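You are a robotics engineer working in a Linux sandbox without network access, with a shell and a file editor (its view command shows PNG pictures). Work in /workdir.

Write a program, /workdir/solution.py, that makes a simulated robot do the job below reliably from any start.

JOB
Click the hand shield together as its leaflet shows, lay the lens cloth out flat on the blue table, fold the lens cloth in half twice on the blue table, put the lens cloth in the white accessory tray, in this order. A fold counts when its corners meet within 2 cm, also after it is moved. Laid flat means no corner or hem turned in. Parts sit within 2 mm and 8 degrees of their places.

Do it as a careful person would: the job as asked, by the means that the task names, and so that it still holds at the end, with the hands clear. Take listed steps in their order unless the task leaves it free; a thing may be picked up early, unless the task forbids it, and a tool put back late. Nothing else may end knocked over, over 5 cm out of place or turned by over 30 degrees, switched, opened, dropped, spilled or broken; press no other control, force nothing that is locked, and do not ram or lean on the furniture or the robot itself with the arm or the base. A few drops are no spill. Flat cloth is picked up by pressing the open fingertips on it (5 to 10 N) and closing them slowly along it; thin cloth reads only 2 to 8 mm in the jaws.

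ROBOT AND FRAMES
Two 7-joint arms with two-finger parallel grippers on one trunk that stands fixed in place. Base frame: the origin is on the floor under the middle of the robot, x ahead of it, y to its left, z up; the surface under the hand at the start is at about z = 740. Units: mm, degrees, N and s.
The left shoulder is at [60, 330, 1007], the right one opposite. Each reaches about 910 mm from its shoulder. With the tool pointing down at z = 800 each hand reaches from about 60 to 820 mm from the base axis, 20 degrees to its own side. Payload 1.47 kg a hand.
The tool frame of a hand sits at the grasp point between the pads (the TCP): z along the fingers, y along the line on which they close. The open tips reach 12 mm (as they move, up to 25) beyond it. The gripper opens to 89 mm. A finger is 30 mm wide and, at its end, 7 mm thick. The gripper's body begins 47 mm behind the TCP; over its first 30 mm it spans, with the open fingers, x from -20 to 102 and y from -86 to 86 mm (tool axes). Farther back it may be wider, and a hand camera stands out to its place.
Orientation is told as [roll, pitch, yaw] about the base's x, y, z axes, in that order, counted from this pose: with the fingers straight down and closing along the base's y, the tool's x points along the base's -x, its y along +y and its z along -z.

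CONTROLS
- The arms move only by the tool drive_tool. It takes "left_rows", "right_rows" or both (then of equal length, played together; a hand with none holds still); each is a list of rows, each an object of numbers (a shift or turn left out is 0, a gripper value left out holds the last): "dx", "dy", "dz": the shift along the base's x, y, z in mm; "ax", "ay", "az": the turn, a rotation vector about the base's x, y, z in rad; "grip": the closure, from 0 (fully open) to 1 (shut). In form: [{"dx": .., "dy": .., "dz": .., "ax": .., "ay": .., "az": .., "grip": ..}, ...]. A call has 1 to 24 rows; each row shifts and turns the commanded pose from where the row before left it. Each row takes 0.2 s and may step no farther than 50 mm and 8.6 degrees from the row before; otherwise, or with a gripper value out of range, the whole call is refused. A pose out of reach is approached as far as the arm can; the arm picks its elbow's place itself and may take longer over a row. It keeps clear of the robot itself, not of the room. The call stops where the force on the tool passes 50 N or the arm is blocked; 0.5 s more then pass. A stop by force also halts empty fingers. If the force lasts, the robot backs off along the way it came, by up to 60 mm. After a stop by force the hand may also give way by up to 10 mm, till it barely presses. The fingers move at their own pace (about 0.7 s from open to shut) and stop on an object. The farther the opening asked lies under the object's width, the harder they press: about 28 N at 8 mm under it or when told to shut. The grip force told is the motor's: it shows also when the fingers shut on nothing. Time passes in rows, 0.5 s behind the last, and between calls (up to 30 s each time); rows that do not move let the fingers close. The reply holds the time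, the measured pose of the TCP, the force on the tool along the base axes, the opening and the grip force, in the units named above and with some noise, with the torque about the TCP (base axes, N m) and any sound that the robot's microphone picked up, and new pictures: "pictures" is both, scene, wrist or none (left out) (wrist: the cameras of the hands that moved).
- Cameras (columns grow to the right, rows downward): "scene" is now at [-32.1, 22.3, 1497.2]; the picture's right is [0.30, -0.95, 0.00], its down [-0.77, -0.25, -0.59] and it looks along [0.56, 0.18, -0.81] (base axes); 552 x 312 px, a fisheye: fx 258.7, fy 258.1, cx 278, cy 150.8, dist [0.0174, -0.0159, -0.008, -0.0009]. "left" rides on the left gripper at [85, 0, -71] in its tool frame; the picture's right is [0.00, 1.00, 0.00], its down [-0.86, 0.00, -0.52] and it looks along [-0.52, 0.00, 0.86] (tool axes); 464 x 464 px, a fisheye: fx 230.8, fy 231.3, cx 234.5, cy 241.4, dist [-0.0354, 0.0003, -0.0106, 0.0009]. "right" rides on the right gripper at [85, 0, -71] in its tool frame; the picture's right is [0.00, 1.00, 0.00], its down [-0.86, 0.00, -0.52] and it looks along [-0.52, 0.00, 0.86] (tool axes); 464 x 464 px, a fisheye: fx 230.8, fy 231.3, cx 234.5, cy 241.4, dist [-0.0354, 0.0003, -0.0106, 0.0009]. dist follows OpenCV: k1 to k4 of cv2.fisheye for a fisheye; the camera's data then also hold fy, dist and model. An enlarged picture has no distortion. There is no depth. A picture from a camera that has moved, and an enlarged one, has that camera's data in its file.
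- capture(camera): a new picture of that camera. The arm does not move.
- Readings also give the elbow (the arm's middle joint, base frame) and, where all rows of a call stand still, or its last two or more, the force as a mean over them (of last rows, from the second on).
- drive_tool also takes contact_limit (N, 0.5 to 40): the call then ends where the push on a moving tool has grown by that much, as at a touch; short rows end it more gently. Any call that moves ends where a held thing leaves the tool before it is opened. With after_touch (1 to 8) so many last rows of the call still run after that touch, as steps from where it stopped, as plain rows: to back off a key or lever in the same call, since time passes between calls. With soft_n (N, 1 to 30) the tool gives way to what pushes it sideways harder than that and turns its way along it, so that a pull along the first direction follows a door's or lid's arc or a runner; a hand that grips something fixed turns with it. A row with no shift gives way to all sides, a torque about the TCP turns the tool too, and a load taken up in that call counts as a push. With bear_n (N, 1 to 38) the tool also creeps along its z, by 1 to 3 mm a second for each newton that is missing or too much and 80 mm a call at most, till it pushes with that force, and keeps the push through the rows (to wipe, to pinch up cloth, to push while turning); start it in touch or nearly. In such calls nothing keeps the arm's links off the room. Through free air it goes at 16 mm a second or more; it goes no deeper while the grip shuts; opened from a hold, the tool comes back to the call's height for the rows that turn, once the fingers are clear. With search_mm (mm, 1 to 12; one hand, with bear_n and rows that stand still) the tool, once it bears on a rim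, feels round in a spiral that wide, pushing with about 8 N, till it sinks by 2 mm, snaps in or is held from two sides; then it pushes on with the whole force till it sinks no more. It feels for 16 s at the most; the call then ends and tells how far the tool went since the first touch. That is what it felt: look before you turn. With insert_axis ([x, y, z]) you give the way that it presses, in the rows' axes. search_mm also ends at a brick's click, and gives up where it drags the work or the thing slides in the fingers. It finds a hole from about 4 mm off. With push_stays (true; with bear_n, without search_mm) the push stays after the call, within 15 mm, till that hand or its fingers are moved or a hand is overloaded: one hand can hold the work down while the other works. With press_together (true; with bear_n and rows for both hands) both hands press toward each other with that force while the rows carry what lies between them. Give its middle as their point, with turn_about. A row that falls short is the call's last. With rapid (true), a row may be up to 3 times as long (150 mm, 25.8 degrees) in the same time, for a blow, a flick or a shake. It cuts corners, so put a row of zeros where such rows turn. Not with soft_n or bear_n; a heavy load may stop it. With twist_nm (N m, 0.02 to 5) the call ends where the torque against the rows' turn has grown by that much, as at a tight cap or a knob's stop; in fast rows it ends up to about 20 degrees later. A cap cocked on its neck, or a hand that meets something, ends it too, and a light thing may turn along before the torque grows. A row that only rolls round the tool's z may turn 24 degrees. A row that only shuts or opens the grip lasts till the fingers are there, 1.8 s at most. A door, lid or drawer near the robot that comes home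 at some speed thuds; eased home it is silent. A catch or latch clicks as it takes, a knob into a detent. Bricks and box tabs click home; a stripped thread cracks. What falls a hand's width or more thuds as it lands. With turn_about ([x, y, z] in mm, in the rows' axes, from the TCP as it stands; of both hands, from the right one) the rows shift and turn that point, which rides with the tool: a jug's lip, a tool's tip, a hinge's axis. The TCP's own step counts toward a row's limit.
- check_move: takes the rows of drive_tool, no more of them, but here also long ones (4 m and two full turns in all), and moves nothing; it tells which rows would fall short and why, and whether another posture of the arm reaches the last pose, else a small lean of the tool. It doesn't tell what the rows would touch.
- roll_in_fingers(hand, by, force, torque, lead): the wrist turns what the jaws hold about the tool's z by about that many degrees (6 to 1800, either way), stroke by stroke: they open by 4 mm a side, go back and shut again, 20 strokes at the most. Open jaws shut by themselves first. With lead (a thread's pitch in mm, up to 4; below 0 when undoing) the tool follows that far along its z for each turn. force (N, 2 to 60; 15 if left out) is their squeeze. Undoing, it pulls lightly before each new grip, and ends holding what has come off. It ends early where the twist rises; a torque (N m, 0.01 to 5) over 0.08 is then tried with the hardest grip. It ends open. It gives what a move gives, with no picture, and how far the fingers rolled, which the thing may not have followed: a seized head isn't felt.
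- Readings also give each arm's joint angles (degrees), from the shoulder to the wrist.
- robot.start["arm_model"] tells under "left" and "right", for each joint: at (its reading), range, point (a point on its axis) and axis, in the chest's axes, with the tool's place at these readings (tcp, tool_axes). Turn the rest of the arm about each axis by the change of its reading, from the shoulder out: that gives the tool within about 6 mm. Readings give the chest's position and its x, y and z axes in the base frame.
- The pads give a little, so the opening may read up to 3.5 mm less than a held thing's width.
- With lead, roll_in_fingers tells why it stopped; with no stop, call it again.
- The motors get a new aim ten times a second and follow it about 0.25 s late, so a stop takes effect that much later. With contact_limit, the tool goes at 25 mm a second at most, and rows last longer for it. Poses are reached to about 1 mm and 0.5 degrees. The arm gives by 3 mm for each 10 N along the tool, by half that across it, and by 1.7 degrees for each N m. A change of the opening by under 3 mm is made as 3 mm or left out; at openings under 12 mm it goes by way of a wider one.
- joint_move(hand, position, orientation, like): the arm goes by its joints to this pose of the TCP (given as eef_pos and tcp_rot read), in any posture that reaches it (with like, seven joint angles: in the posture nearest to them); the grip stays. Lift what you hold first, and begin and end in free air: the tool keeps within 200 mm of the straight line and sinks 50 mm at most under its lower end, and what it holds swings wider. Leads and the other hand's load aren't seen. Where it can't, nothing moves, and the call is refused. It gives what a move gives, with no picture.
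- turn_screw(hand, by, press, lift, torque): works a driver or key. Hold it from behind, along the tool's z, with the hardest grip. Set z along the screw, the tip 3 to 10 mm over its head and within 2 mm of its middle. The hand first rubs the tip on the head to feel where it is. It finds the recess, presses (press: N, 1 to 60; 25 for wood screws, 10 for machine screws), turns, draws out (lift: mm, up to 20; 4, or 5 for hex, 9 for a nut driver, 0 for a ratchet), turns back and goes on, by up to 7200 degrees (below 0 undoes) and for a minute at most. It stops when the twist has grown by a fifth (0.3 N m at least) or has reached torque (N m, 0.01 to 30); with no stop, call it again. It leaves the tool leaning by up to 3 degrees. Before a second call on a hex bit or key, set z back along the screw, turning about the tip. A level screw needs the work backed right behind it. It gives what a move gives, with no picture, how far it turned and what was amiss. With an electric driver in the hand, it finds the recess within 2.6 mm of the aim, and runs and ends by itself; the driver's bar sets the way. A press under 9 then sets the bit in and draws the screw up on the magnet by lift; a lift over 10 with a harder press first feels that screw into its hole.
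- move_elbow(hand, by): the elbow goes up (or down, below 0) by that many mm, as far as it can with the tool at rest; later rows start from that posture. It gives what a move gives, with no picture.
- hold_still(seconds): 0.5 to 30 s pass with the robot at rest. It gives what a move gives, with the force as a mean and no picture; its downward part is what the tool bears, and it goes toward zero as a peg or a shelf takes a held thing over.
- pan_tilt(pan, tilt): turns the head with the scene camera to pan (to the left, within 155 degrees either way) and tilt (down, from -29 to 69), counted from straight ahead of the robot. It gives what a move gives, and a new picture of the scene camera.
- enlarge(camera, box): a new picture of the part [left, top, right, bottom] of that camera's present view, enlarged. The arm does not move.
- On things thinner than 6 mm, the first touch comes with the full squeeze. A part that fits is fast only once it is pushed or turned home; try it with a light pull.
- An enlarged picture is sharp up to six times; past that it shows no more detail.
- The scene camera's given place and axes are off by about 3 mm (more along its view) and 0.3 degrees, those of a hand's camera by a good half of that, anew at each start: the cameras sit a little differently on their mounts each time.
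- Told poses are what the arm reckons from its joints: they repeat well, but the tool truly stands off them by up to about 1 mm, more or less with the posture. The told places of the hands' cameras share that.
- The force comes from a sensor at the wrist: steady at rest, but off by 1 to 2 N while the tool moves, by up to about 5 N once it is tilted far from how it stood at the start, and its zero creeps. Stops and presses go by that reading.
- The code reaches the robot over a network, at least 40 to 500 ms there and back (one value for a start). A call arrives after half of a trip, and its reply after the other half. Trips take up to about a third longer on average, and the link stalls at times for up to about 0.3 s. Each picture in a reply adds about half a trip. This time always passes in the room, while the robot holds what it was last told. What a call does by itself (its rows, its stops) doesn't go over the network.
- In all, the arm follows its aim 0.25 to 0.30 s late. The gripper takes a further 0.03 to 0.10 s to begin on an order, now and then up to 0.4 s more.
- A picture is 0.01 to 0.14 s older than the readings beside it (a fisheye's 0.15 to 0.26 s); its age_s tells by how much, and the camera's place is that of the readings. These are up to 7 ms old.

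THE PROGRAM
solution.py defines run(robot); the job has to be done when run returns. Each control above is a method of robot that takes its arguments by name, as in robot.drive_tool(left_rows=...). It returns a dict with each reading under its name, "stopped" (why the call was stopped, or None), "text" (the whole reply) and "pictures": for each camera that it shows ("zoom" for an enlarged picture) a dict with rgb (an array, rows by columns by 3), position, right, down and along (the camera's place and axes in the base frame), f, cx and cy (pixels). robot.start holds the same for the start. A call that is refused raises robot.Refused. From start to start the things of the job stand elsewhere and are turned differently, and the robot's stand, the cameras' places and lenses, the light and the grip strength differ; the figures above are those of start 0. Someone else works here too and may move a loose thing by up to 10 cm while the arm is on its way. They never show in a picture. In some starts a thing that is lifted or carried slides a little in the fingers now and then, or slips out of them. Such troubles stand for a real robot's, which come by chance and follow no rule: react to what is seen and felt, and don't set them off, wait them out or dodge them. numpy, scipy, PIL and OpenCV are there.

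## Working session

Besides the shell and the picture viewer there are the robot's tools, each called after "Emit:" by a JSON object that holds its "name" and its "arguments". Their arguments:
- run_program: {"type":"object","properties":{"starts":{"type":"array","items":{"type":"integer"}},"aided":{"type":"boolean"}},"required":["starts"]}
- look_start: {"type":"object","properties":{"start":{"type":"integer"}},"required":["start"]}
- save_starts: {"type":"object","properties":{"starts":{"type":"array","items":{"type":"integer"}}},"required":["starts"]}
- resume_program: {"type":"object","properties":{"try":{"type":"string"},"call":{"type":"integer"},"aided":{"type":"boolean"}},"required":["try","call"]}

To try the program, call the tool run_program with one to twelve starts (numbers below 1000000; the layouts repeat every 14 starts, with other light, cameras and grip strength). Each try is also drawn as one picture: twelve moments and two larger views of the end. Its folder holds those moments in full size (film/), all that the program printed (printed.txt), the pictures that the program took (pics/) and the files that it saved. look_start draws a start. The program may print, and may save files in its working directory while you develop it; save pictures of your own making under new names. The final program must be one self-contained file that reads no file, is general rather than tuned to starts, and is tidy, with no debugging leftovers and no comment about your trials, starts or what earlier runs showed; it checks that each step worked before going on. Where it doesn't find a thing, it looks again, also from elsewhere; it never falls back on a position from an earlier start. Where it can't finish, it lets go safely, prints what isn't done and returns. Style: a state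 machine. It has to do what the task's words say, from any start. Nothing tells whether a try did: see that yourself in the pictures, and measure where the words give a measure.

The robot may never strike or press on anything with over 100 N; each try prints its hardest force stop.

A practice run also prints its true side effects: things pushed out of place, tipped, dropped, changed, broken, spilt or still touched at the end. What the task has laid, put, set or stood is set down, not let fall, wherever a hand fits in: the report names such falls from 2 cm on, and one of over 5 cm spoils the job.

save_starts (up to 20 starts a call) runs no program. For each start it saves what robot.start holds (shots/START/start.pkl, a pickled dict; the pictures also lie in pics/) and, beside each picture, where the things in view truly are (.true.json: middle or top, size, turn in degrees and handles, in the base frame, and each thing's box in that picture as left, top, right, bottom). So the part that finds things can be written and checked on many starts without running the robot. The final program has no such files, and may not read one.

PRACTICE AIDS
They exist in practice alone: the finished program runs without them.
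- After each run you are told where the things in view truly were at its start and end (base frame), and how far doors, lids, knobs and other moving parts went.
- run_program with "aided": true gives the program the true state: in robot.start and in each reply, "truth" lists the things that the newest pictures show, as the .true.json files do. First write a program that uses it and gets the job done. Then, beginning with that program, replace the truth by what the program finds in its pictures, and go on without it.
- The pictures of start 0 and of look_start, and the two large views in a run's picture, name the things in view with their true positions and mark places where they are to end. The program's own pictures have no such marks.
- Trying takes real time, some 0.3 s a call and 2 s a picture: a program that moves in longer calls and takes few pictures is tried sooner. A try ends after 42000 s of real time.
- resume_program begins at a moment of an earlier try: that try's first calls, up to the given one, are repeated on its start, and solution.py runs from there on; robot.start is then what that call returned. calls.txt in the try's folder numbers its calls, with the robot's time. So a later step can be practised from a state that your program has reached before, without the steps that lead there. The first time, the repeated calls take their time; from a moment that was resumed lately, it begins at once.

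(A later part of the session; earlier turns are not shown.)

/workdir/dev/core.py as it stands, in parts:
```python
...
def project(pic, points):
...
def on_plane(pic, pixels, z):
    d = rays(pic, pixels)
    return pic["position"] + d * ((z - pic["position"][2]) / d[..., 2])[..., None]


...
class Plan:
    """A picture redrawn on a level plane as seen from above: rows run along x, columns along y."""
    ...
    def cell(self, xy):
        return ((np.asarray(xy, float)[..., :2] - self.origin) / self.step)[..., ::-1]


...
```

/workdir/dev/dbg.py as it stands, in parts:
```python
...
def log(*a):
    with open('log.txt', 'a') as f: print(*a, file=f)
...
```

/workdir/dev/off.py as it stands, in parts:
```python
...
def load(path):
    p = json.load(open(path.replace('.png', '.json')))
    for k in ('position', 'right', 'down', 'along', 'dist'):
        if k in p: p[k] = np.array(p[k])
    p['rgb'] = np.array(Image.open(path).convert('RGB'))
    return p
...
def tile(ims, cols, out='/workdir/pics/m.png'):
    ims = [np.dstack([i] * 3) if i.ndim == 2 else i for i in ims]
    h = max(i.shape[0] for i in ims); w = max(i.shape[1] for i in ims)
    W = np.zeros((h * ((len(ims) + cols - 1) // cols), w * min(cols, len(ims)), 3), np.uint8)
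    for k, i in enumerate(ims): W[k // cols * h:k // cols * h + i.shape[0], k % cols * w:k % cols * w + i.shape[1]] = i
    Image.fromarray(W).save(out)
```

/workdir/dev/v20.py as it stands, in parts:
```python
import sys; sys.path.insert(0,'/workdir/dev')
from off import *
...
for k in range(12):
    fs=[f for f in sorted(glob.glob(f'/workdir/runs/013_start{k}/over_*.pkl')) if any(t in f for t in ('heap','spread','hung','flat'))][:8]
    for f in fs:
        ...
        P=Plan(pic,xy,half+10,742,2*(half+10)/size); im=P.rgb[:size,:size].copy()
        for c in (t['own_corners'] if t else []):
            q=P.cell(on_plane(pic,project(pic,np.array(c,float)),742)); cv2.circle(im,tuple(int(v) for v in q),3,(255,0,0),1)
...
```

View /workdir/pics/m.png

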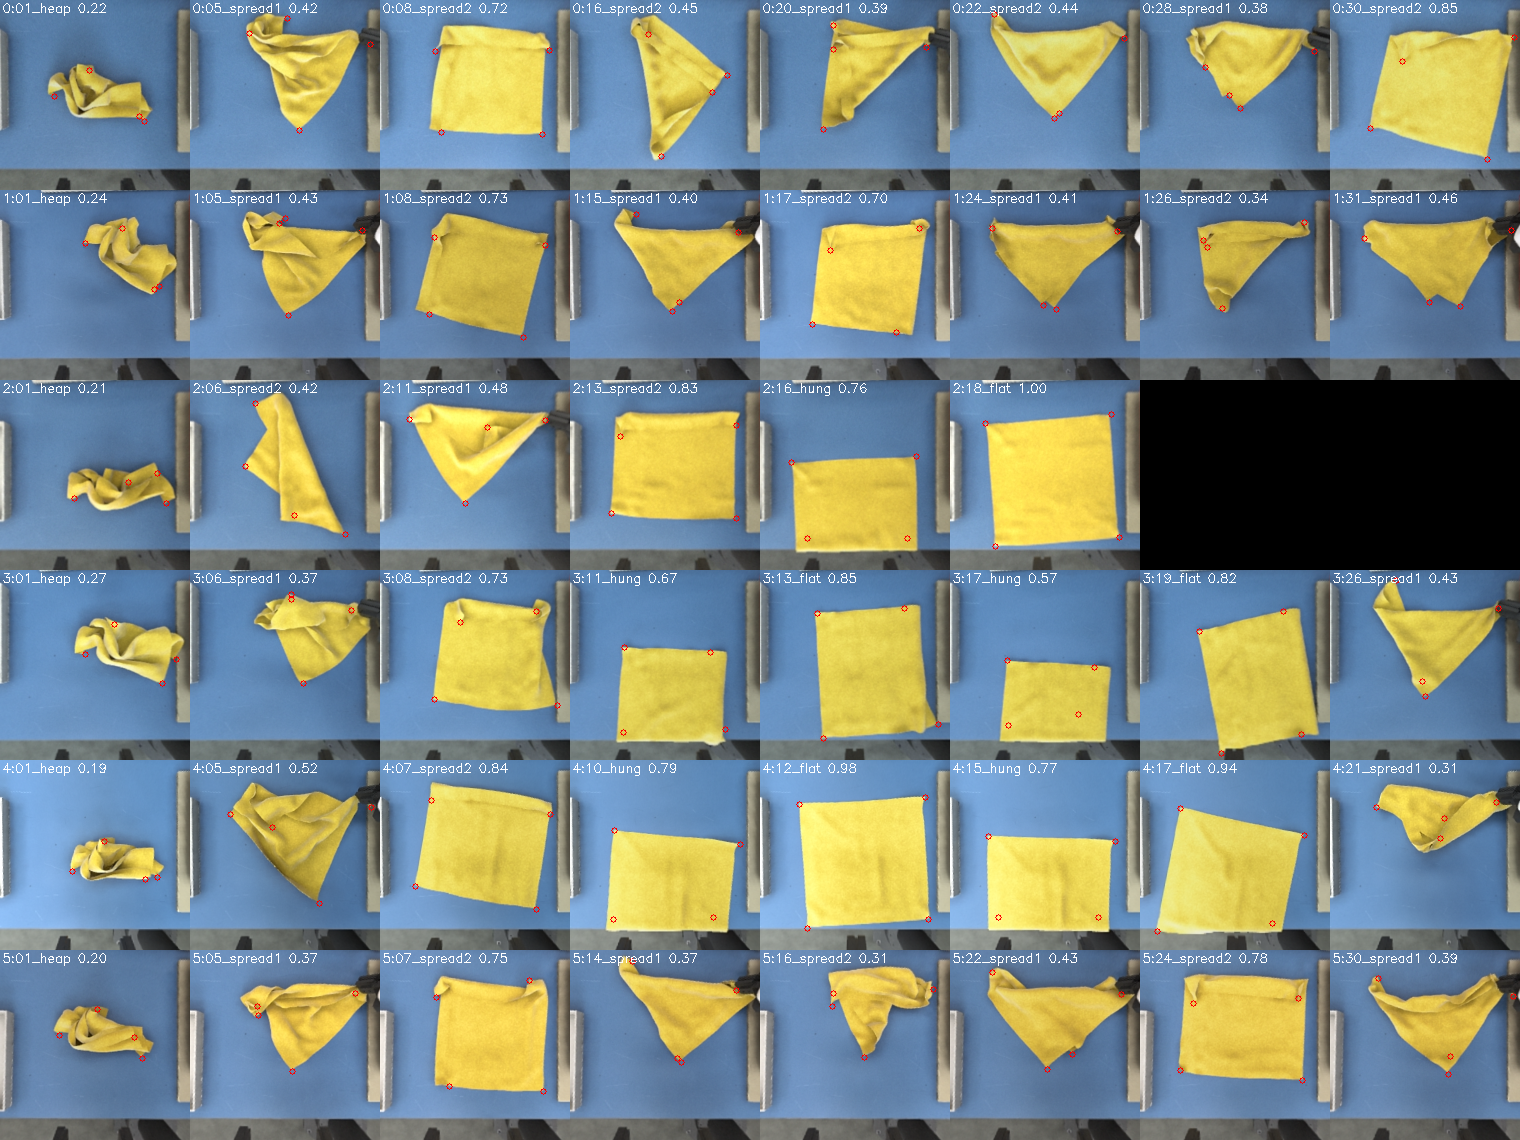

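View /workdir/pics/m2.png

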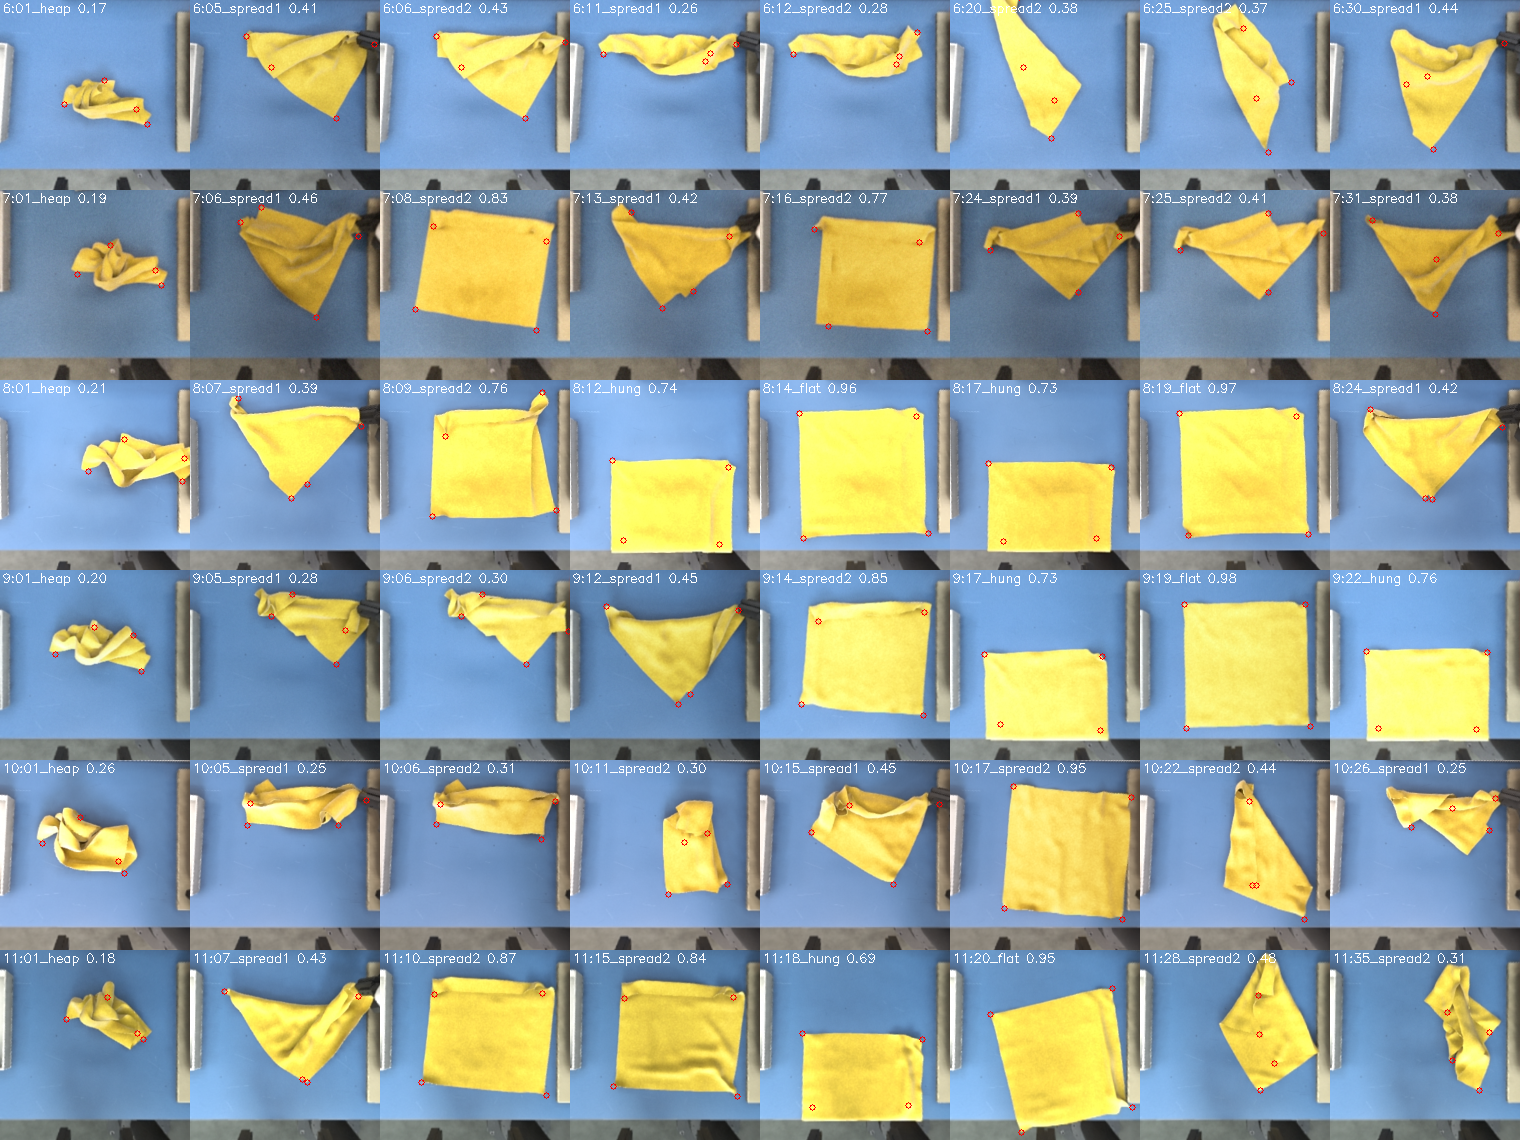

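```bash
cd /workdir; cat > dev/v21.py <<'E'
import sys; sys.path.insert(0,'/workdir/dev')
from off import *
import re
ims=[]; size=150
for k in range(11):
    L=[l for l in open(f'/workdir/runs/013_start{k}/log.txt') if l.startswith(('corner','GRIP','TROUBLE','tail','D '))]
    print(k,' | '.join(re.sub(r'\s+',' ',re.sub(r'GRIP (.)\w+ \[.*\]',r'G\1',l.strip().replace('corner ','').replace('.]',']').replace('. ',' '))) for l in L[:17])[:700])
    fs=[f for f in sorted(glob.glob(f'/workdir/runs/013_start{k}/over_*.pkl')) if any(t in f for t in ('Ar','Dl'))][:5]
    for f in fs:
        pic,t,xy,half=pickle.load(open(f,'rb'))[:4]
        P=Plan(pic,xy,half+10,742,2*(half+10)/size); im=P.rgb[:size,:size].copy()
        for c in (t['own_corners'] if t else []):
            q=P.cell(on_plane(pic,project(pic,np.array(c,float)),742)); cv2.circle(im,tuple(int(v) for v in q),3,(255,0,0),1)
        im=im[::-1,::-1].copy(); cv2.putText(im,f"{k}:"+f.split('over_')[1][:-4],(2,12),0,.42,(255,0,0)); ims.append(im)
    ims+=[np.zeros((size,size,3),np.uint8)]*(5-len(fs))
tile(ims,10)
E
python3 dev/v21.py
```

```text
0 Gl 42 -> 3.2 27.9 | tail [357 503.5] 223 | right [358 507] angle 91 inset [ 24 -14] | Gr 40 -> 2.2 28.1 | D [408 481.5] 234 | left [405 483] angle 99 inset [23 -2] | Gl 40 -> 0.0 22.5 | left [402 486] angle 79 inset [33 -1] | Gl 45 -> 1.4 28.4 | Gl 42 -> 2.2 28.5 | tail [338 539.5] 267 | right [338 540] angle 86 inset [ 24 -12] | Gr 40 -> 0.0 21.4 | right [338 540] angle 87 inset [ 26 -14] | Gr 45 -> 0.0 20.0 | right [338 541] angle 87 inset [ 28 -16] | Gr 50 -> 0.0 21.4
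1 Gl 42 -> 2.9 28.3 | tail [396 326.5] 238 | right [394 324] angle 83 inset [28 -4] | Gr 40 -> 2.1 4.2 | D [470 361.5] 241 | left [470 361] angle 104 inset [21 -6] | Gl 40 -> 0.4 28.2 | left [463 362] angle 91 inset [30 -5] | Gl 45 -> 2.5 3.2 | Gl 42 -> 2.5 3.4 | tail [428 334.5] 253 | right [426 331] angle 90 inset [28 -2] | Gr 40 -> 2.1 27.6 | D [479 353.5] 229 | left [479 354] angle 106 inset [21 -4] | Gl 40 -> 2.1 28.1 | Gl 42 -> 2.5 28.2
2 Gl 42 -> 6.4 20.6 | tail [359 385.5] 287 | TROUBLE no foothold | Gl 42 -> 2.0 27.8 | tail [401 400.5] 244 | right [403 400] angle 100 inset [24 -7] | Gr 40 -> 2.0 28.4 | D [424 541.5] 258 | left [424 543] angle 91 inset [26 -3] | Gl 40 -> 2.5 8.9 | right [387 351] angle 97 inset [22 10] | left [405 643] angle 99 inset [ 7 -20] | Gr 40 -> 2.0 3.7 | Gl 40 -> 2.0 8.0 | Gr 44 -> 1.7 27.5 | Gl 44 -> 2.0 28.2 | Gl 44 -> 2.0 27.8
3 Gl 42 -> 1.9 27.9 | tail [336 451.5] 245 | right [334 450] angle 88 inset [28 -4] | Gr 40 -> 0.0 19.8 | right [340 466] angle 95 inset [30 -5] | Gr 45 -> 1.9 9.3 | D [447 473.5] 197 | left [445 476] angle 109 inset [18 -8] | Gl 40 -> 1.9 8.4 | right [395 325] angle 103 inset [16 22] | left [406 614] angle 95 inset [ 10 -21] | Gr 40 -> 1.5 28.2 | Gl 40 -> 1.5 28.2 | right [321 356] angle 97 inset [29 28] | left [310 650] angle 85 inset [ 34 -23] | Gr 40 -> 2.2 3.4 | Gl 40 -> 1.9 11.4
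4 Gl 42 -> 2.4 28.2 | tail [410 244.5] 242 | right [411 244] angle 103 inset [21 10] | Gr 40 -> 1.6 27.7 | D [430 289.5] 243 | left [419 287] angle 61 inset [40 18] | Gl 40 -> 1.6 27.7 | right [410 225] angle 92 inset [24 7] | left [466 506] angle 103 inset [ 8 -24] | Gr 40 -> 2.0 27.9 | Gl 40 -> 1.6 28.0 | right [387 193] angle 104 inset [18 14] | left [367 479] angle 85 inset [ 27 -20] | Gr 40 -> 2.4 6.3 | Gl 40 -> 2.0 3.9 | Gl 42 -> 2.0 27.9 | tail [397 281.5] 242
5 Gl 42 -> 4.5 28.3 | tail [387 348.5] 252 | right [388 345] angle 88 inset [27 -6] | Gr 40 -> 2.0 5.1 | D [481 349.5] 225 | left [480 350] angle 100 inset [26 -6] | Gl 40 -> 2.0 4.7 | Gl 42 -> 2.0 7.2 | tail [387 363.5] 276 | right [387 362] angle 89 inset [27 -4] | Gr 40 -> 0.0 23.0 | right [399 355] angle 127 inset [28 -6] | Gr 45 -> 2.5 27.7 | D [502 328.5] 196 | left [498 330] angle 92 inset [29 0] | Gl 40 -> 2.8 11.3 | Gl 42 -> 7.3 21.5
6 Gl 42 -> 3.9 3.8 | tail [359 419.5] 234 | right [359 427] angle 103 inset [21 15] | Gr 40 -> 3.2 5.8 | D [435 399.5] 179 | TROUBLE too near | Gl 42 -> 2.1 28.3 | tail [355 450.5] 263 | right [355 454] angle 91 inset [ 25 -10] | Gr 40 -> 2.1 27.9 | D [548 403.5] 74 | TROUBLE too near | Gl 42 -> 1.6 27.9 | tail [388 499.5] 252 | right [389 503] angle 91 inset [24 -9] | Gr 40 -> 0.0 21.2 | right [388 503] angle 89 inset [ 28 -10]
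7 Gl 42 -> 2.0 27.6 | tail [426 183.5] 237 | right [426 181] angle 107 inset [26 1] | Gr 40 -> 2.4 9.0 | D [467 242.5] 209 | left [462 243] angle 82 inset [32 10] | Gl 40 -> 2.4 12.1 | Gl 42 -> 2.0 27.6 | tail [401 328.5] 267 | right [397 305] angle 68 inset [ 28 -12] | Gr 40 -> 2.0 5.1 | D [489 320.5] 233 | left [486 324] angle 92 inset [30 -4] | Gl 40 -> 0.0 22.6 | left [482 317] angle 83 inset [ 36 -10] | Gl 45 -> 6.8 14.6 | Gl 42 -> 2.0 27.8
8 Gl 42 -> 2.1 27.5 | tail [390 343.5] 268 | right [390 345] angle 102 inset [ 23 -11] | Gr 40 -> 0.0 20.9 | right [383 354] angle 81 inset [ 26 -12] | Gr 45 -> 1.5 27.7 | D [483 351.5] 225 | left [481 351] angle 96 inset [24 0] | Gl 40 -> 2.1 27.6 | right [458 173] angle 86 inset [11 28] | left [438 471] angle 87 inset [ 20 -20] | Gr 40 -> 2.1 28.1 | Gl 40 -> 2.1 4.7 | right [407 194] angle 83 inset [22 18] | left [387 491] angle 84 inset [ 23 -18] | Gr 40 -> 2.1 27.8 | Gl 40 -> 2.1 4.5
9 Gl 42 -> 2.3 28.0 | tail [360 468.5] 223 | right [361 470] angle 85 inset [26 -6] | Gr 40 -> 2.0 28.0 | D [493 397.5] 122 | TROUBLE too near | Gl 42 -> 2.0 5.1 | tail [351 434.5] 280 | right [351 435] angle 101 inset [28 0] | Gr 40 -> 2.3 2.9 | D [399 486.5] 245 | left [395 487] angle 80 inset [29 1] | Gl 40 -> 2.3 5.2 | right [368 354] angle 97 inset [23 8] | left [397 645] angle 87 inset [ 14 -24] | Gr 40 -> 2.0 5.5 | Gl 40 -> 1.6 27.7
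10 Gl 42 -> 2.1 28.1 | tail [369 392.5] 235 | right [372 388] angle 100 inset [15 17] | Gr 40 -> 3.1 13.3 | D [564 388.5] 53 | TROUBLE too near | Gl 42 -> 4.0 28.5 | tail [376 462.5] 179 | Gl 42 -> 4.0 27.6 | tail [392 509.5] 171 | TROUBLE short kite | Gl 42 -> 2.3 28.0 | tail [371 470.5] 210 | right [372 469] angle 80 inset [ 24 -12] | Gr 40 -> 1.7 27.9 | D [425 427.5] 196 | left [427 424] angle 110 inset [18 9]
```

View /workdir/pics/m.png

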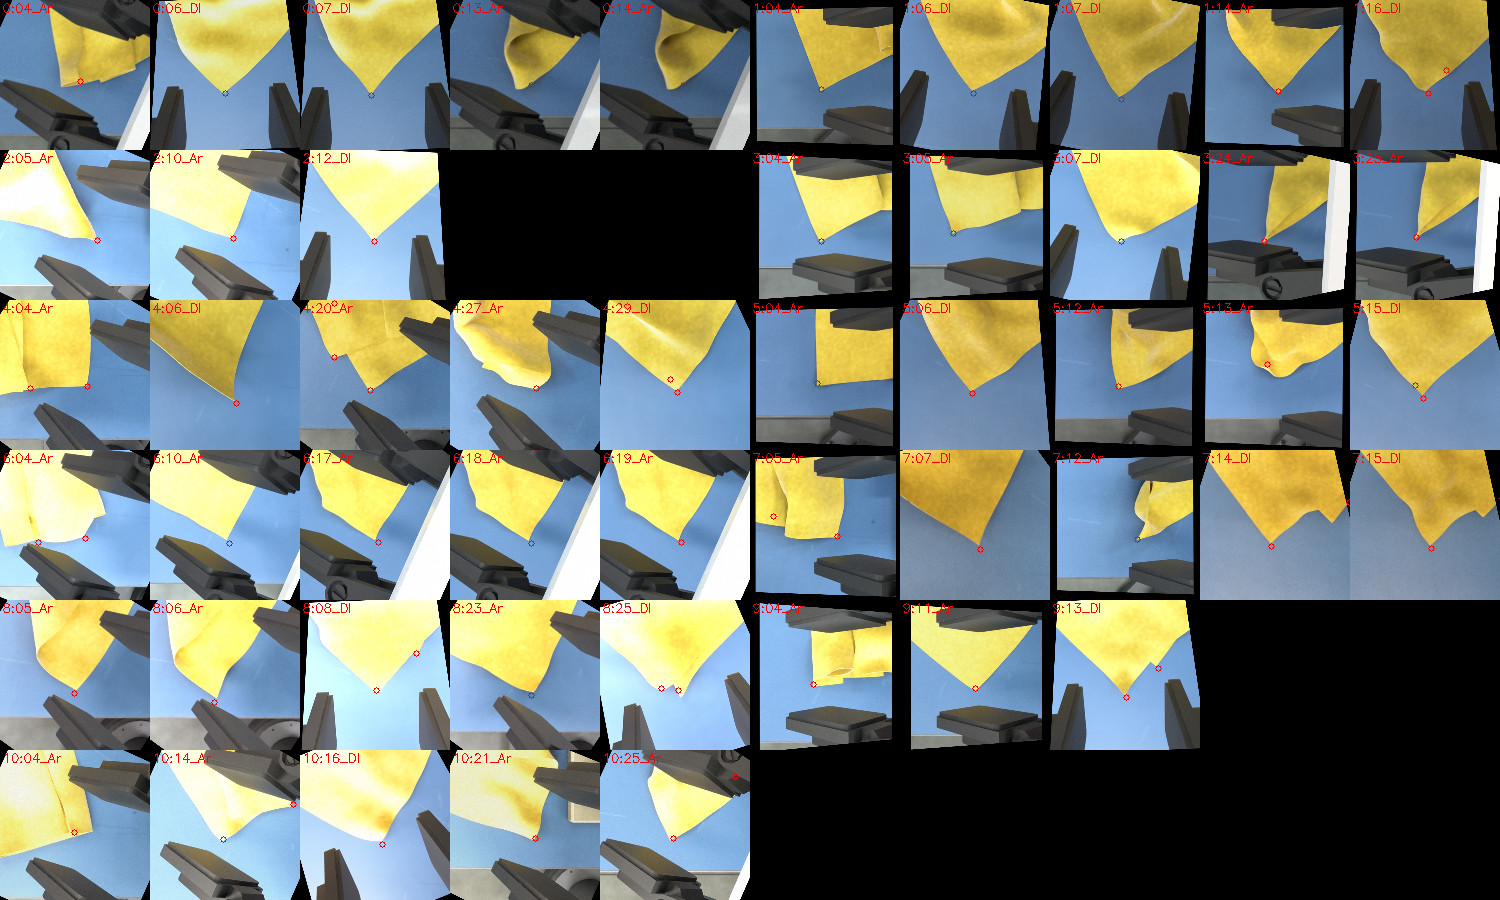

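```bash
cd /workdir; cat dev/top_asm.py; cat dev/asm.py
```

```text
State = Enum("State", "PREPARE SURVEY FIND_PART STAND_GRIP_UP PICK_PART LINE_UP SEAT_PART CHECK_PART CLEAR_HANDS DONE GIVE_UP")


class Job:
    def __init__(self, robot):
        self.rig, self.shield, self.troubles, self.tries = Rig(robot), None, 0, 0

    def run(self):
        state = State.PREPARE
        while state not in (State.DONE, State.GIVE_UP):
            try:
                log('==', state.name)
                state = getattr(self, state.name.lower())()
            except (Trouble, self.rig.robot.Refused) as trouble:
                print(state.name, trouble); log('!!', trouble)
                state = self.recover(state)
        print(state.name, self.rig.last['t'])

    def prepare(self):
        for arm in self.rig.arms:
            calibrate(arm); log('lens', arm.name, np.round(arm.eye - CAMERA_IN_TOOL, 2))
        self.shield = Shield(self.rig)
        self.shield.helper.park()
        return State.SURVEY

    def survey(self):
        if self.troubles >= 9:
            return State.GIVE_UP
        self.shield.survey()
        self.shield.check()
        return self.next_part()

    def next_part(self):
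        return State.FIND_PART if self.shield.todo else State.DONE

    def find_part(self):
        self.shield.find()
        return State.STAND_GRIP_UP if self.shield.part.model is GRIP and self.shield.found.tilt > 45 else State.PICK_PART

    def stand_grip_up(self):
        self.shield.stand_up()
        return State.SURVEY

    def pick_part(self):
        self.tries = 0
        return State.SEAT_PART if self.shield.pick() else State.LINE_UP

    def line_up(self):
        tries, self.tries = self.tries, 3
        if not self.shield.size_up():
            raise Trouble("the part has slid in the fingers")
        self.shield.line_up()
        self.tries = tries + 1
        self.shield.enter()
        return State.SEAT_PART

    def seat_part(self):
        self.shield.seat()
        return State.CHECK_PART

    def check_part(self):
        if not self.shield.check():
            raise Trouble("the part does not sit in its place")
        return self.next_part()

    def clear_hands(self):
        shield = self.shield
        for arm in (shield.arm, shield.helper):
            if arm.loaded and not self.rig.snapped and not (arm is shield.arm and shield.helper.loaded):
                shield.put_back(arm)
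            elif arm.position[2] < 1000:
                shield.let_go(arm)
            if arm is shield.helper or shield.helper.loaded:
                arm.park()
        return State.SURVEY

    def recover(self, state):
        self.troubles += 1
        if self.troubles > 14:
            return State.GIVE_UP
        again = state in (State.LINE_UP, State.SEAT_PART) and self.shield.holding and not self.rig.snapped
        return State.LINE_UP if again and self.tries < 3 else State.CLEAR_HANDS


def run(robot):
    Job(robot).run()
# ---------------------------------------------------------------- the hand shield

FLIP = np.diag([1.0, -1.0, -1.0])
BOARD = TABLE + 10
SHELL_FLOOR = BOARD + 3
CLEARANCE = BOARD + 48
HOVER = 5.0


class Part:
    """A part of the shield: the height at which it waits, how it lies in the fingers and where it goes."""

    def __init__(self, model, mount, rest, seat, depth, ahead=0.0, play=(1.9, 3.0), snaps=False):
        self.model, self.mount, self.rest, self.play, self.snaps = model, mount, rest, play, snaps
        self.width = model.size[1] - 0.3
        self.seat = Pose([-ahead, 0, seat])
        self.hold = Pose([-ahead, 0, depth], FLIP)
        self.rim = mount.size[2] + 0.2 - seat


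PARTS = (Part(CLEAR, HOLDER, BOARD + 8, 5.5, 20.5),
         Part(FILTER, HOLDER, BOARD + 8, 8.5, 20.5),
         Part(CLEAR, HOLDER, BOARD + 8, 11.5, 20.5),
         Part(RETAINER, HOLDER, BOARD, 15, 27.8, play=(2.8, 4.0), snaps=True),
         Part(GRIP, SOCKET, BOARD, 0, 47, ahead=35, play=(8.0, 8.0), snaps=True))


def raised(pose, by):
    return Pose(pose.origin + by * UP, pose.axes)


def is_green(pic, pose):
    r, g, b = np.median(colours(pic, square(pose.origin, 12, pose.origin[2])), axis=1)
    return g > 1.25 * max(r, b)


def handy(arm, hands, bias=0.0):
    """Of several poses of the tool, the one for which the wrist turns least."""
    return min(hands, key=lambda hand: abs(wrap(hand.yaw - bearing(hand.origin - arm.model.shoulder) - bias)))


class Shield:
    """Finding the shield's parts and putting them in."""

    def __init__(self, rig):
        self.rig, self.todo = rig, list(PARTS)
        self.middle = self.spot_shell()
        self.arm, self.helper = (rig.left, rig.right) if self.middle[1] > 110 else (rig.right, rig.left)
        self.mounts, self.overview, self.emptied, self.surveys = {}, None, [], 0
        self.found = self.held = None
        self.homes, self.tare, self.fast = {}, 0.0, False

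    @property
    def part(self):
        return self.todo[0]

    @property
    def place(self):
        """Where the present part belongs."""
        return self.mounts[self.part.mount] @ self.part.seat

    @property
    def rest(self):
        """The height at which the present part waits, as this arm reckons heights."""
        return self.part.rest + self.mounts[HOLDER].origin[2] - SHELL_FLOOR

    @property
    def holding(self):
        return self.held is not None and self.arm.holds(self.part.width)

    def spot_shell(self):
        """The middle of the red shell, as the head sees it."""
        for pan in (None, 15, -15, 40):
            if pan is not None:
                for arm in self.rig.arms:
                    arm.park()
                self.rig.robot.pan_tilt(pan=pan, tilt=54)
            plan = Plan(self.rig.capture("scene"), (600, 100), (300, 550), BOARD + 15, 4.0)
            shell = biggest(ndimage.binary_opening(red(plan.rgb) & plan.seen, iterations=2))
            if shell.sum() * plan.step ** 2 > 38000:
                return np.array([plan.x[shell].mean(), plan.y[shell].mean()])
        raise Trouble("the shield's shell is not in sight")

    def survey(self):
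        """Look over the board from high up, each time from another place, and find the holder and the socket."""
        offset = ((-50, -85), (-90, -20), (-60, -170), (-130, -90))[self.surveys % 4]
        self.surveys += 1
        axes = tool(180, 8, 0)
        self.arm.travel(at(self.middle + offset, TABLE + 370) - axes @ CAMERA_IN_TOOL, axes, 70)
        self.overview, self.emptied = self.arm.look(), []
        plan = Plan(self.overview, self.middle, 280, SHELL_FLOOR + SHELL.size[2], 2.0)
        shell = biggest(ndimage.binary_opening(red(plan.rgb), iterations=2))
        if shell.sum() * plan.step ** 2 < 25000:
            self.middle = self.spot_shell()
            raise Trouble("the shield's shell is not where it was")
        corners = oblong(plan, shell)
        self.middle = corners.mean(0)
        yaw = bearing(max(np.diff(corners[:3], axis=0), key=length))
        floor = self.mounts[HOLDER].origin[2] if self.mounts else SHELL_FLOOR
        options = []
        for ahead in (yaw, yaw + 180):
            pose, _ = SHELL.fit(self.overview, level(self.middle, floor, ahead), reaches=(12, 6, 4, 3), front=245)
            options.append({HOLDER: pose.nudged([46, 0, 0, 0, 0, -90 * self.arm.side]), SOCKET: pose.nudged([-54, 0, 0, 0, 0, 0])})
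        self.mounts = max(options, key=lambda mounts: sum(model.fit(self.overview, pose, (0, 1), (6, 4, 3))[1]
                                                          for model, pose in mounts.items()))

    def look_down(self, target, yaw):
        """A picture from 160 mm straight over a point, with the camera toward a bearing."""
        axes = tool(yaw + 180)
        self.arm.travel(target + 160 * UP - axes @ CAMERA_IN_TOOL, axes)
        return self.arm.look()

    def move_mounts(self, model, pose):
        change = pose @ self.mounts[model].inverse()
        self.mounts = {key: change @ mount for key, mount in self.mounts.items()}

    def measure(self, model):
        """Measure the holder or the socket from above, if enough of its rim shows: the picture and that share."""
        guess = self.mounts[model]
        pic = self.look_down(guess(model.size * UP), guess.yaw)
        pose, rim = model.fit(pic, guess, (0, 1, 5) if self.part.snaps else (0, 1, 2, 5))
        if rim > 0.8 and abs(pose.origin[2] - SHELL_FLOOR) < 6:
            self.move_mounts(model, pose)
        return pic, rim

    def candidates(self):
        """Where the overview may show the present part. The first glass may lie on the holder, and then comes first."""
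        part, model = self.part, self.part.model
        plan = Plan(self.overview, self.middle + [-40, -70], 340, self.rest + model.size[2], 2.0)
        allowed = plan.x > self.middle[0] - 330
        for place in self.emptied:
            allowed &= np.hypot(plan.x - place[0], plan.y - place[1]) > 25
        ranked = []
        for guess in model.guesses(plan, allowed, 4):
            pose, share = model.locate(self.overview, guess)
            mistaken = part in PARTS[:3] and is_green(self.overview, pose) != (model is FILTER)
            if share > 0.6 and (not mistaken or length(pose.origin - self.place.origin) < 45):
                middle = on_plane(self.overview, project(self.overview, pose(model.size * UP / 2)), self.rest + model.size[2] / 2)
                distance = length(middle - self.place.origin) * {PARTS[0]: 1, PARTS[2]: -1}.get(part, 0)
                ranked.append((distance / 1500 - share, Pose(pose.origin + middle - pose(model.size * UP / 2), pose.axes)))
        return [pose for _, pose in sorted(ranked, key=lambda item: item[0])]

    def find(self):
        """Look at the candidates from nearby, and measure the one that is the part."""
        part, model = self.part, self.part.model
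        if part.mount is SOCKET:
            self.measure(SOCKET)
        for pose in self.candidates():
            centre = pose(model.size * UP / 2)
            hand = self.grasp(level(centre, self.rest, pose.yaw) if model is not GRIP else pose)
            if max(arm.model.ease(hand) for arm in self.rig.arms) < 0:
                continue
            guesses = [level(centre, self.rest, pose.yaw)]
            if model is not GRIP and length(centre - self.place.origin) < 70:
                rim = self.place.origin[2] + part.rim
                guesses.append(level(on_plane(self.overview, project(self.overview, centre), rim + model.size[2] / 2), rim, pose.yaw))
            pic = self.look_down(centre + ([-60, 0, 10] if model is GRIP else 0), hand.yaw)
            self.found, share = model.locate(pic, *guesses)
            if share > 0.65 and self.is_part(pic, self.found):
                return
        raise Trouble(f"the {model.name} is not in sight")

    def is_part(self, pic, pose):
        """Tell by colour what the outline leaves open: a clear glass has a blue border, and the grip is grey all over."""
        model = self.part.model
        if model is GRIP:
            shade = np.median(colours(pic, pose([[x, 0, 30] for x in range(-45, 46, 10)])), axis=1)
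            return shade.max() < min(1.25 * shade.min() + 4, 150)
        if model is CLEAR:
            edges = model.edges(pic, pose)
            r, g, b = colours(pic, pose(edges[:, 0] - 1.5 * edges[:, 2]))
            return np.percentile((b - np.maximum(r, 0.8 * g)) / (b + 20), 35) > 0.05
        return model is not FILTER or is_green(pic, pose)

    def grasp(self, pose):
        """The tool's pose for taking the part where it lies."""
        turns = (0,) if self.part.model is GRIP and pose.tilt < 45 else (0, 180)
        hands = [pose.nudged([0, 0, 0, 0, 0, yaw]) @ self.part.hold.inverse() for yaw in turns]
        return handy(self.arm, hands, -35 * self.arm.side)

    def take(self, arm, hand, width):
        """Go down over a thing with the tool at this pose and shut the fingers on it."""
        along = hand.axes[:, 2]
        over = hand.origin - 45 * along
        arm.travel(at(over, max(over[2], CLEARANCE + 25)), hand.axes, width + 21)
        self.tare = arm.force[2]
        if arm.feel(hand.origin):
            if length(arm.position - hand.origin) > 9:
                raise Trouble("the fingers came down on something")
            arm.move(arm.aim - 3.5 * along)
        elif not self.part.snaps:
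            arm.drive(STILL)
            arm.home_in(hand)
        arm.drive(STILL[:1] + arm.rows(opening=width - (12 if self.part.snaps else 5)))
        if not arm.holds(width):
            raise Trouble(f"the {self.part.model.name} is not in the fingers")

    def pick(self):
        """Take the part; tells whether it is already over its seat."""
        hand = self.grasp(self.found)
        offset = length(self.found.origin - self.place.origin)
        if offset > 60 or self.arm not in self.homes:
            self.homes[self.arm] = hand
        self.take(self.arm, hand, self.part.width)
        self.held = self.part.hold
        self.emptied.append(self.found.origin)
        return self.part.snaps and offset < 4

    def carry(self, arm, hand):
        """Lift what is held over the shell's walls and bring it above a pose of the tool."""
        height = CLEARANCE + max(self.part.hold.origin[2], 23)
        ways = self.mounts[SOCKET].inverse()([arm.aim, hand.origin])
        if self.part.model is GRIP and ways[:, 0].max() < 10 and np.abs(ways[:, 1]).max() < 60:
            height -= 22  # it passes through the shell's open end
        arm.move(at(arm.aim, max(height, arm.aim[2])), speed=160)
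        arm.travel(at(hand.origin, height), hand.axes)

    def put_back(self, arm):
        """Set down what an arm holds where that came from."""
        hand = self.homes[arm]
        self.carry(arm, hand)
        arm.move(hand.origin + 20 * UP)
        arm.feel(hand.origin - 14 * UP, 2.5)
        self.let_go(arm)

    def let_go(self, arm):
        self.held = None
        arm.drive(arm.rows(opening=arm.opening + 12) + arm.rows(arm.aim - 65 * arm.aim_axes[:, 2]))

    def stand_up(self):
        """The helper lifts the fallen grip by one end and hands it over, to be set down on its foot."""
        arm, helper, lying = self.arm, self.helper, self.found
        side_up = np.sign(lying.axes[2, 1])
        ends = [Pose([x, 13 * side_up, 21], frame(np.array([0, -side_up, 0]), UP * np.sign(x) * side_up)) for x in (-26, 35)]
        lying = Pose(lying([0, 0, 21]), turn(UP, lying.yaw) @ turn([1, 0, 0], 90 * side_up)).nudged([0, 0, -21, 0, 0, 0])
        hand = handy(helper, [lying @ end for end in ends])
        giving = lying.inverse() @ hand
        taking = Pose([-35, 0, 47], FLIP if giving.origin[0] < 0 else DOWN).inverse()
        meetings = [level([430, 40 * arm.side], TABLE + 200, yaw + 90 * (1 + arm.side * side_up))
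                    .nudged([0, 0, 0, 45 * side_up, 0, 0]) for yaw in (-25, 25)]
        meeting = max(meetings, key=lambda grip: min(helper.model.ease(grip @ giving), arm.model.ease(grip @ taking)))
        front = self.mounts[SOCKET].nudged([-116, 0, BOARD - SHELL_FLOOR, 0, 0, 0])
        self.homes = {helper: hand, arm: handy(arm, [front.nudged([0, 0, 0, 0, 0, yaw]) @ taking for yaw in (90, -90)])}
        arm.park()
        self.take(helper, hand, GRIP.size[2] + 2.5)
        helper.move(helper.aim + 90 * UP)
        giving = meeting @ giving
        helper.travel(giving.origin, giving.axes)
        self.take(arm, meeting @ taking, self.part.width)
        helper.drive(helper.rows(opening=72) + helper.rows(helper.aim - 90 * giving.axes[:, 2]))
        helper.park()
        self.put_back(arm)

    def size_up(self):
        """Bring the part over the shell's floor and see how it lies in the fingers; tells whether that will do."""
        arm, part = self.arm, self.part
        self.carry(arm, Pose(self.mounts[SOCKET]([-part.seat.origin[0], 0, 0]), (self.place @ part.hold.inverse()).axes))
        guess = arm.pose @ part.hold
        pic = arm.look(guess(block((15 if part.model is GRIP else -65, 68), (-36, 36), (-5, 15))))
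        if part.model is GRIP:
            pose, share = GRIP.fit(pic, guess, (0, 1, 2), (10, 6, 3, 1.5, 1), front=8)
        else:
            pose, share = part.model.fit(pic, guess, (0, 1, 2, 4), (8, 4, 2, 1.5, 1))
        if share < 0.35:
            return False
        self.held = arm.pose.inverse() @ pose
        slide = part.hold.inverse() @ self.held
        return abs(slide.origin[0]) < part.play[0] and abs(slide.origin[2]) < part.play[1] and slide.tilt < 3

    def line_up(self):
        """Hold the part just over the rim and compare its front end with the mount's in one picture."""
        arm, part = self.arm, self.part
        hover = raised(self.place @ self.held.inverse(), part.rim + HOVER)
        arm.drive(arm.rows(at(hover.origin, arm.aim[2]), hover.axes) + STILL[:1] + arm.rows(hover.origin + 10 * UP))
        if arm.feel(hover.origin):
            raise Trouble(f"the {part.model.name} touched before the rim")
        arm.drive(STILL)
        mount, size = self.mounts[part.mount], part.mount.size
        pic = arm.look(mount(block((size[0] / 2 - 30, size[0] / 2 + 12), (-size[1] / 2 - 9, size[1] / 2 + 9), (0, size[2]))))
        mount, share = part.mount.fit(pic, mount, (0, 1), (4, 2, 1, 0.7), front=10)
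        if share < 0.5:
            raise Trouble(f"the {part.mount.name} is not where it was")
        self.move_mounts(part.mount, mount)
        pose, share = part.model.fit(pic, arm.pose @ self.held, (0,), (1.6, 1, 0.7), front=1)
        if share > 0.5:
            self.held = arm.pose.inverse() @ pose
        if not part.snaps:  # the fingers have as little play in the holder's gaps as the glass has: share it
            self.held = self.held.nudged([-(part.hold.inverse() @ self.held).origin[0] / 2, 0, 0, 0, 0, 0])

    def enter(self):
        """Dip the near side or corner below the rim, slide it against the wall, which centres the light shell, and level."""
        arm, part, place = self.arm, self.part, self.place
        inside = part.mount.size[:2] - 7
        low = np.sign((arm.model.shoulder - place.origin) @ place.axes)[:2] * [part.snaps, 1]
        corner = Pose(at(low * inside / 2, 0) - at(part.seat.origin, 0))
        slope = np.degrees(5 * low / inside)

        def rows(aside, tilt, speed, height=-3.5):
            moved = place.nudged([aside * low[0], aside * low[1], part.rim + height, 0, 0, 0])
            hand = moved @ corner.nudged([0, 0, 0, -tilt * slope[1], tilt * slope[0], 0]) @ corner.inverse() @ self.held.inverse()
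            return arm.rows(hand.origin, hand.axes, speed=speed) + STILL[:1]

        free = arm.force, arm.torque
        arm.drive(rows(-1.5, 1, 20, HOVER) + rows(-1.5, 1, 20) + STILL[:1])
        self.ease_in(*free)
        arm.drive(rows(1.5, 1, 8) + rows(1.2, 0, 6) + STILL[:1])
        self.ease_in(*free)

    def ease_in(self, free_force, free_torque):
        """While an end of the part or a finger bears on the rim, slide lightly away from there and push on."""
        arm, axes = self.arm, self.place.axes
        slides = [1.0, 1.0, 1.4, 1.4, 1.8, 1.8]
        while arm.force[2] - free_force[2] > 2 and self.part.model is not RETAINER:
            if not slides:
                raise Trouble(f"the {self.part.model.name} does not go in")
            force = arm.force - free_force
            torque = arm.torque - free_torque + np.cross(self.held.origin[2] * UP, force)
            slide, relief = slides.pop() * np.sign(torque @ axes[:, 1]), 0.6 * (force[2] - 1) * UP
            arm.drive(arm.rows(arm.aim + relief) + STILL[:1] + arm.rows(arm.aim + slide * axes[:, 0], speed=4) + STILL[:1]
                      + arm.rows(arm.aim - relief, speed=20) + STILL)
            self.held = self.held.nudged([-slide, 0, 0, 0, 0, 0])

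    def seat(self):
        """Lower the part to its seat, and press it home if it is one that snaps in."""
        arm, part = self.arm, self.part
        depth = (self.place @ self.held.inverse()).origin[2]
        for limit in (3.0, 9.0):
            arm.feel(arm.aim - (arm.position[2] - depth + 3) * UP, limit)
            if arm.position[2] < depth + 4.5:
                break
        else:
            raise Trouble(f"the {part.model.name} jams")
        self.fast = part.snaps and self.press()
        if part.snaps and not self.fast:
            raise Trouble(f"the {part.model.name} does not snap in")
        self.let_go(arm)

    def press(self):
        """Push harder step by step until it snaps; failing that sound, try whether a light pull lifts the shell."""
        arm = self.arm
        start, top = arm.position, arm.position[2]
        push = 0.35 * unit(at(arm.model.shoulder - start, 0)) - UP  # the arm gives outward under load
        for force in (20, 29, 35, 40, 43):
            step = 0.62 * (force - arm.force[2]) * push + 0.15 * at(arm.force, 0)
            arm.drive(arm.rows(arm.aim + step, speed=30) + STILL)
            if self.rig.snapped or arm.position[2] < top - 5:
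                break
        start = at(start, arm.position[2])
        arm.drive(arm.rows(start, speed=40) + STILL[:1])
        if self.rig.snapped:
            return True
        arm.drive(arm.rows(start + 6 * UP, speed=20) + 2 * STILL)
        hangs = arm.force[2] < self.tare - 1.7
        arm.feel(start, 2.5)
        return hangs

    def sits(self):
        """Whether the present part is in its place: a glass leaves the rim free, the others have snapped in."""
        model = self.part.model
        pic, rim = self.measure(HOLDER)
        if not self.part.snaps:
            return rim > 0.88 and self.is_part(pic, self.place)
        if not (self.fast or self.rig.snapped):
            return False
        if model is GRIP:
            pic = self.look_down(self.place([0, 55, 30]), self.place.yaw)
        pose, share = model.fit(pic, self.place, reaches=(7, 4, 1.8))
        error = self.place.inverse() @ pose
        if share < 0.35 or length(error.origin) > 8 or abs(error.yaw) > 5:
            return self.rig.snapped
        self.move_mounts(self.part.mount, pose @ self.part.seat.inverse())
        return True

    def check(self):
        """Tick the present part off if it sits."""
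        done = self.sits()
        if done:
            self.todo.pop(0)
            self.homes, self.fast, self.rig.snapped = {}, False, False
        return done
```

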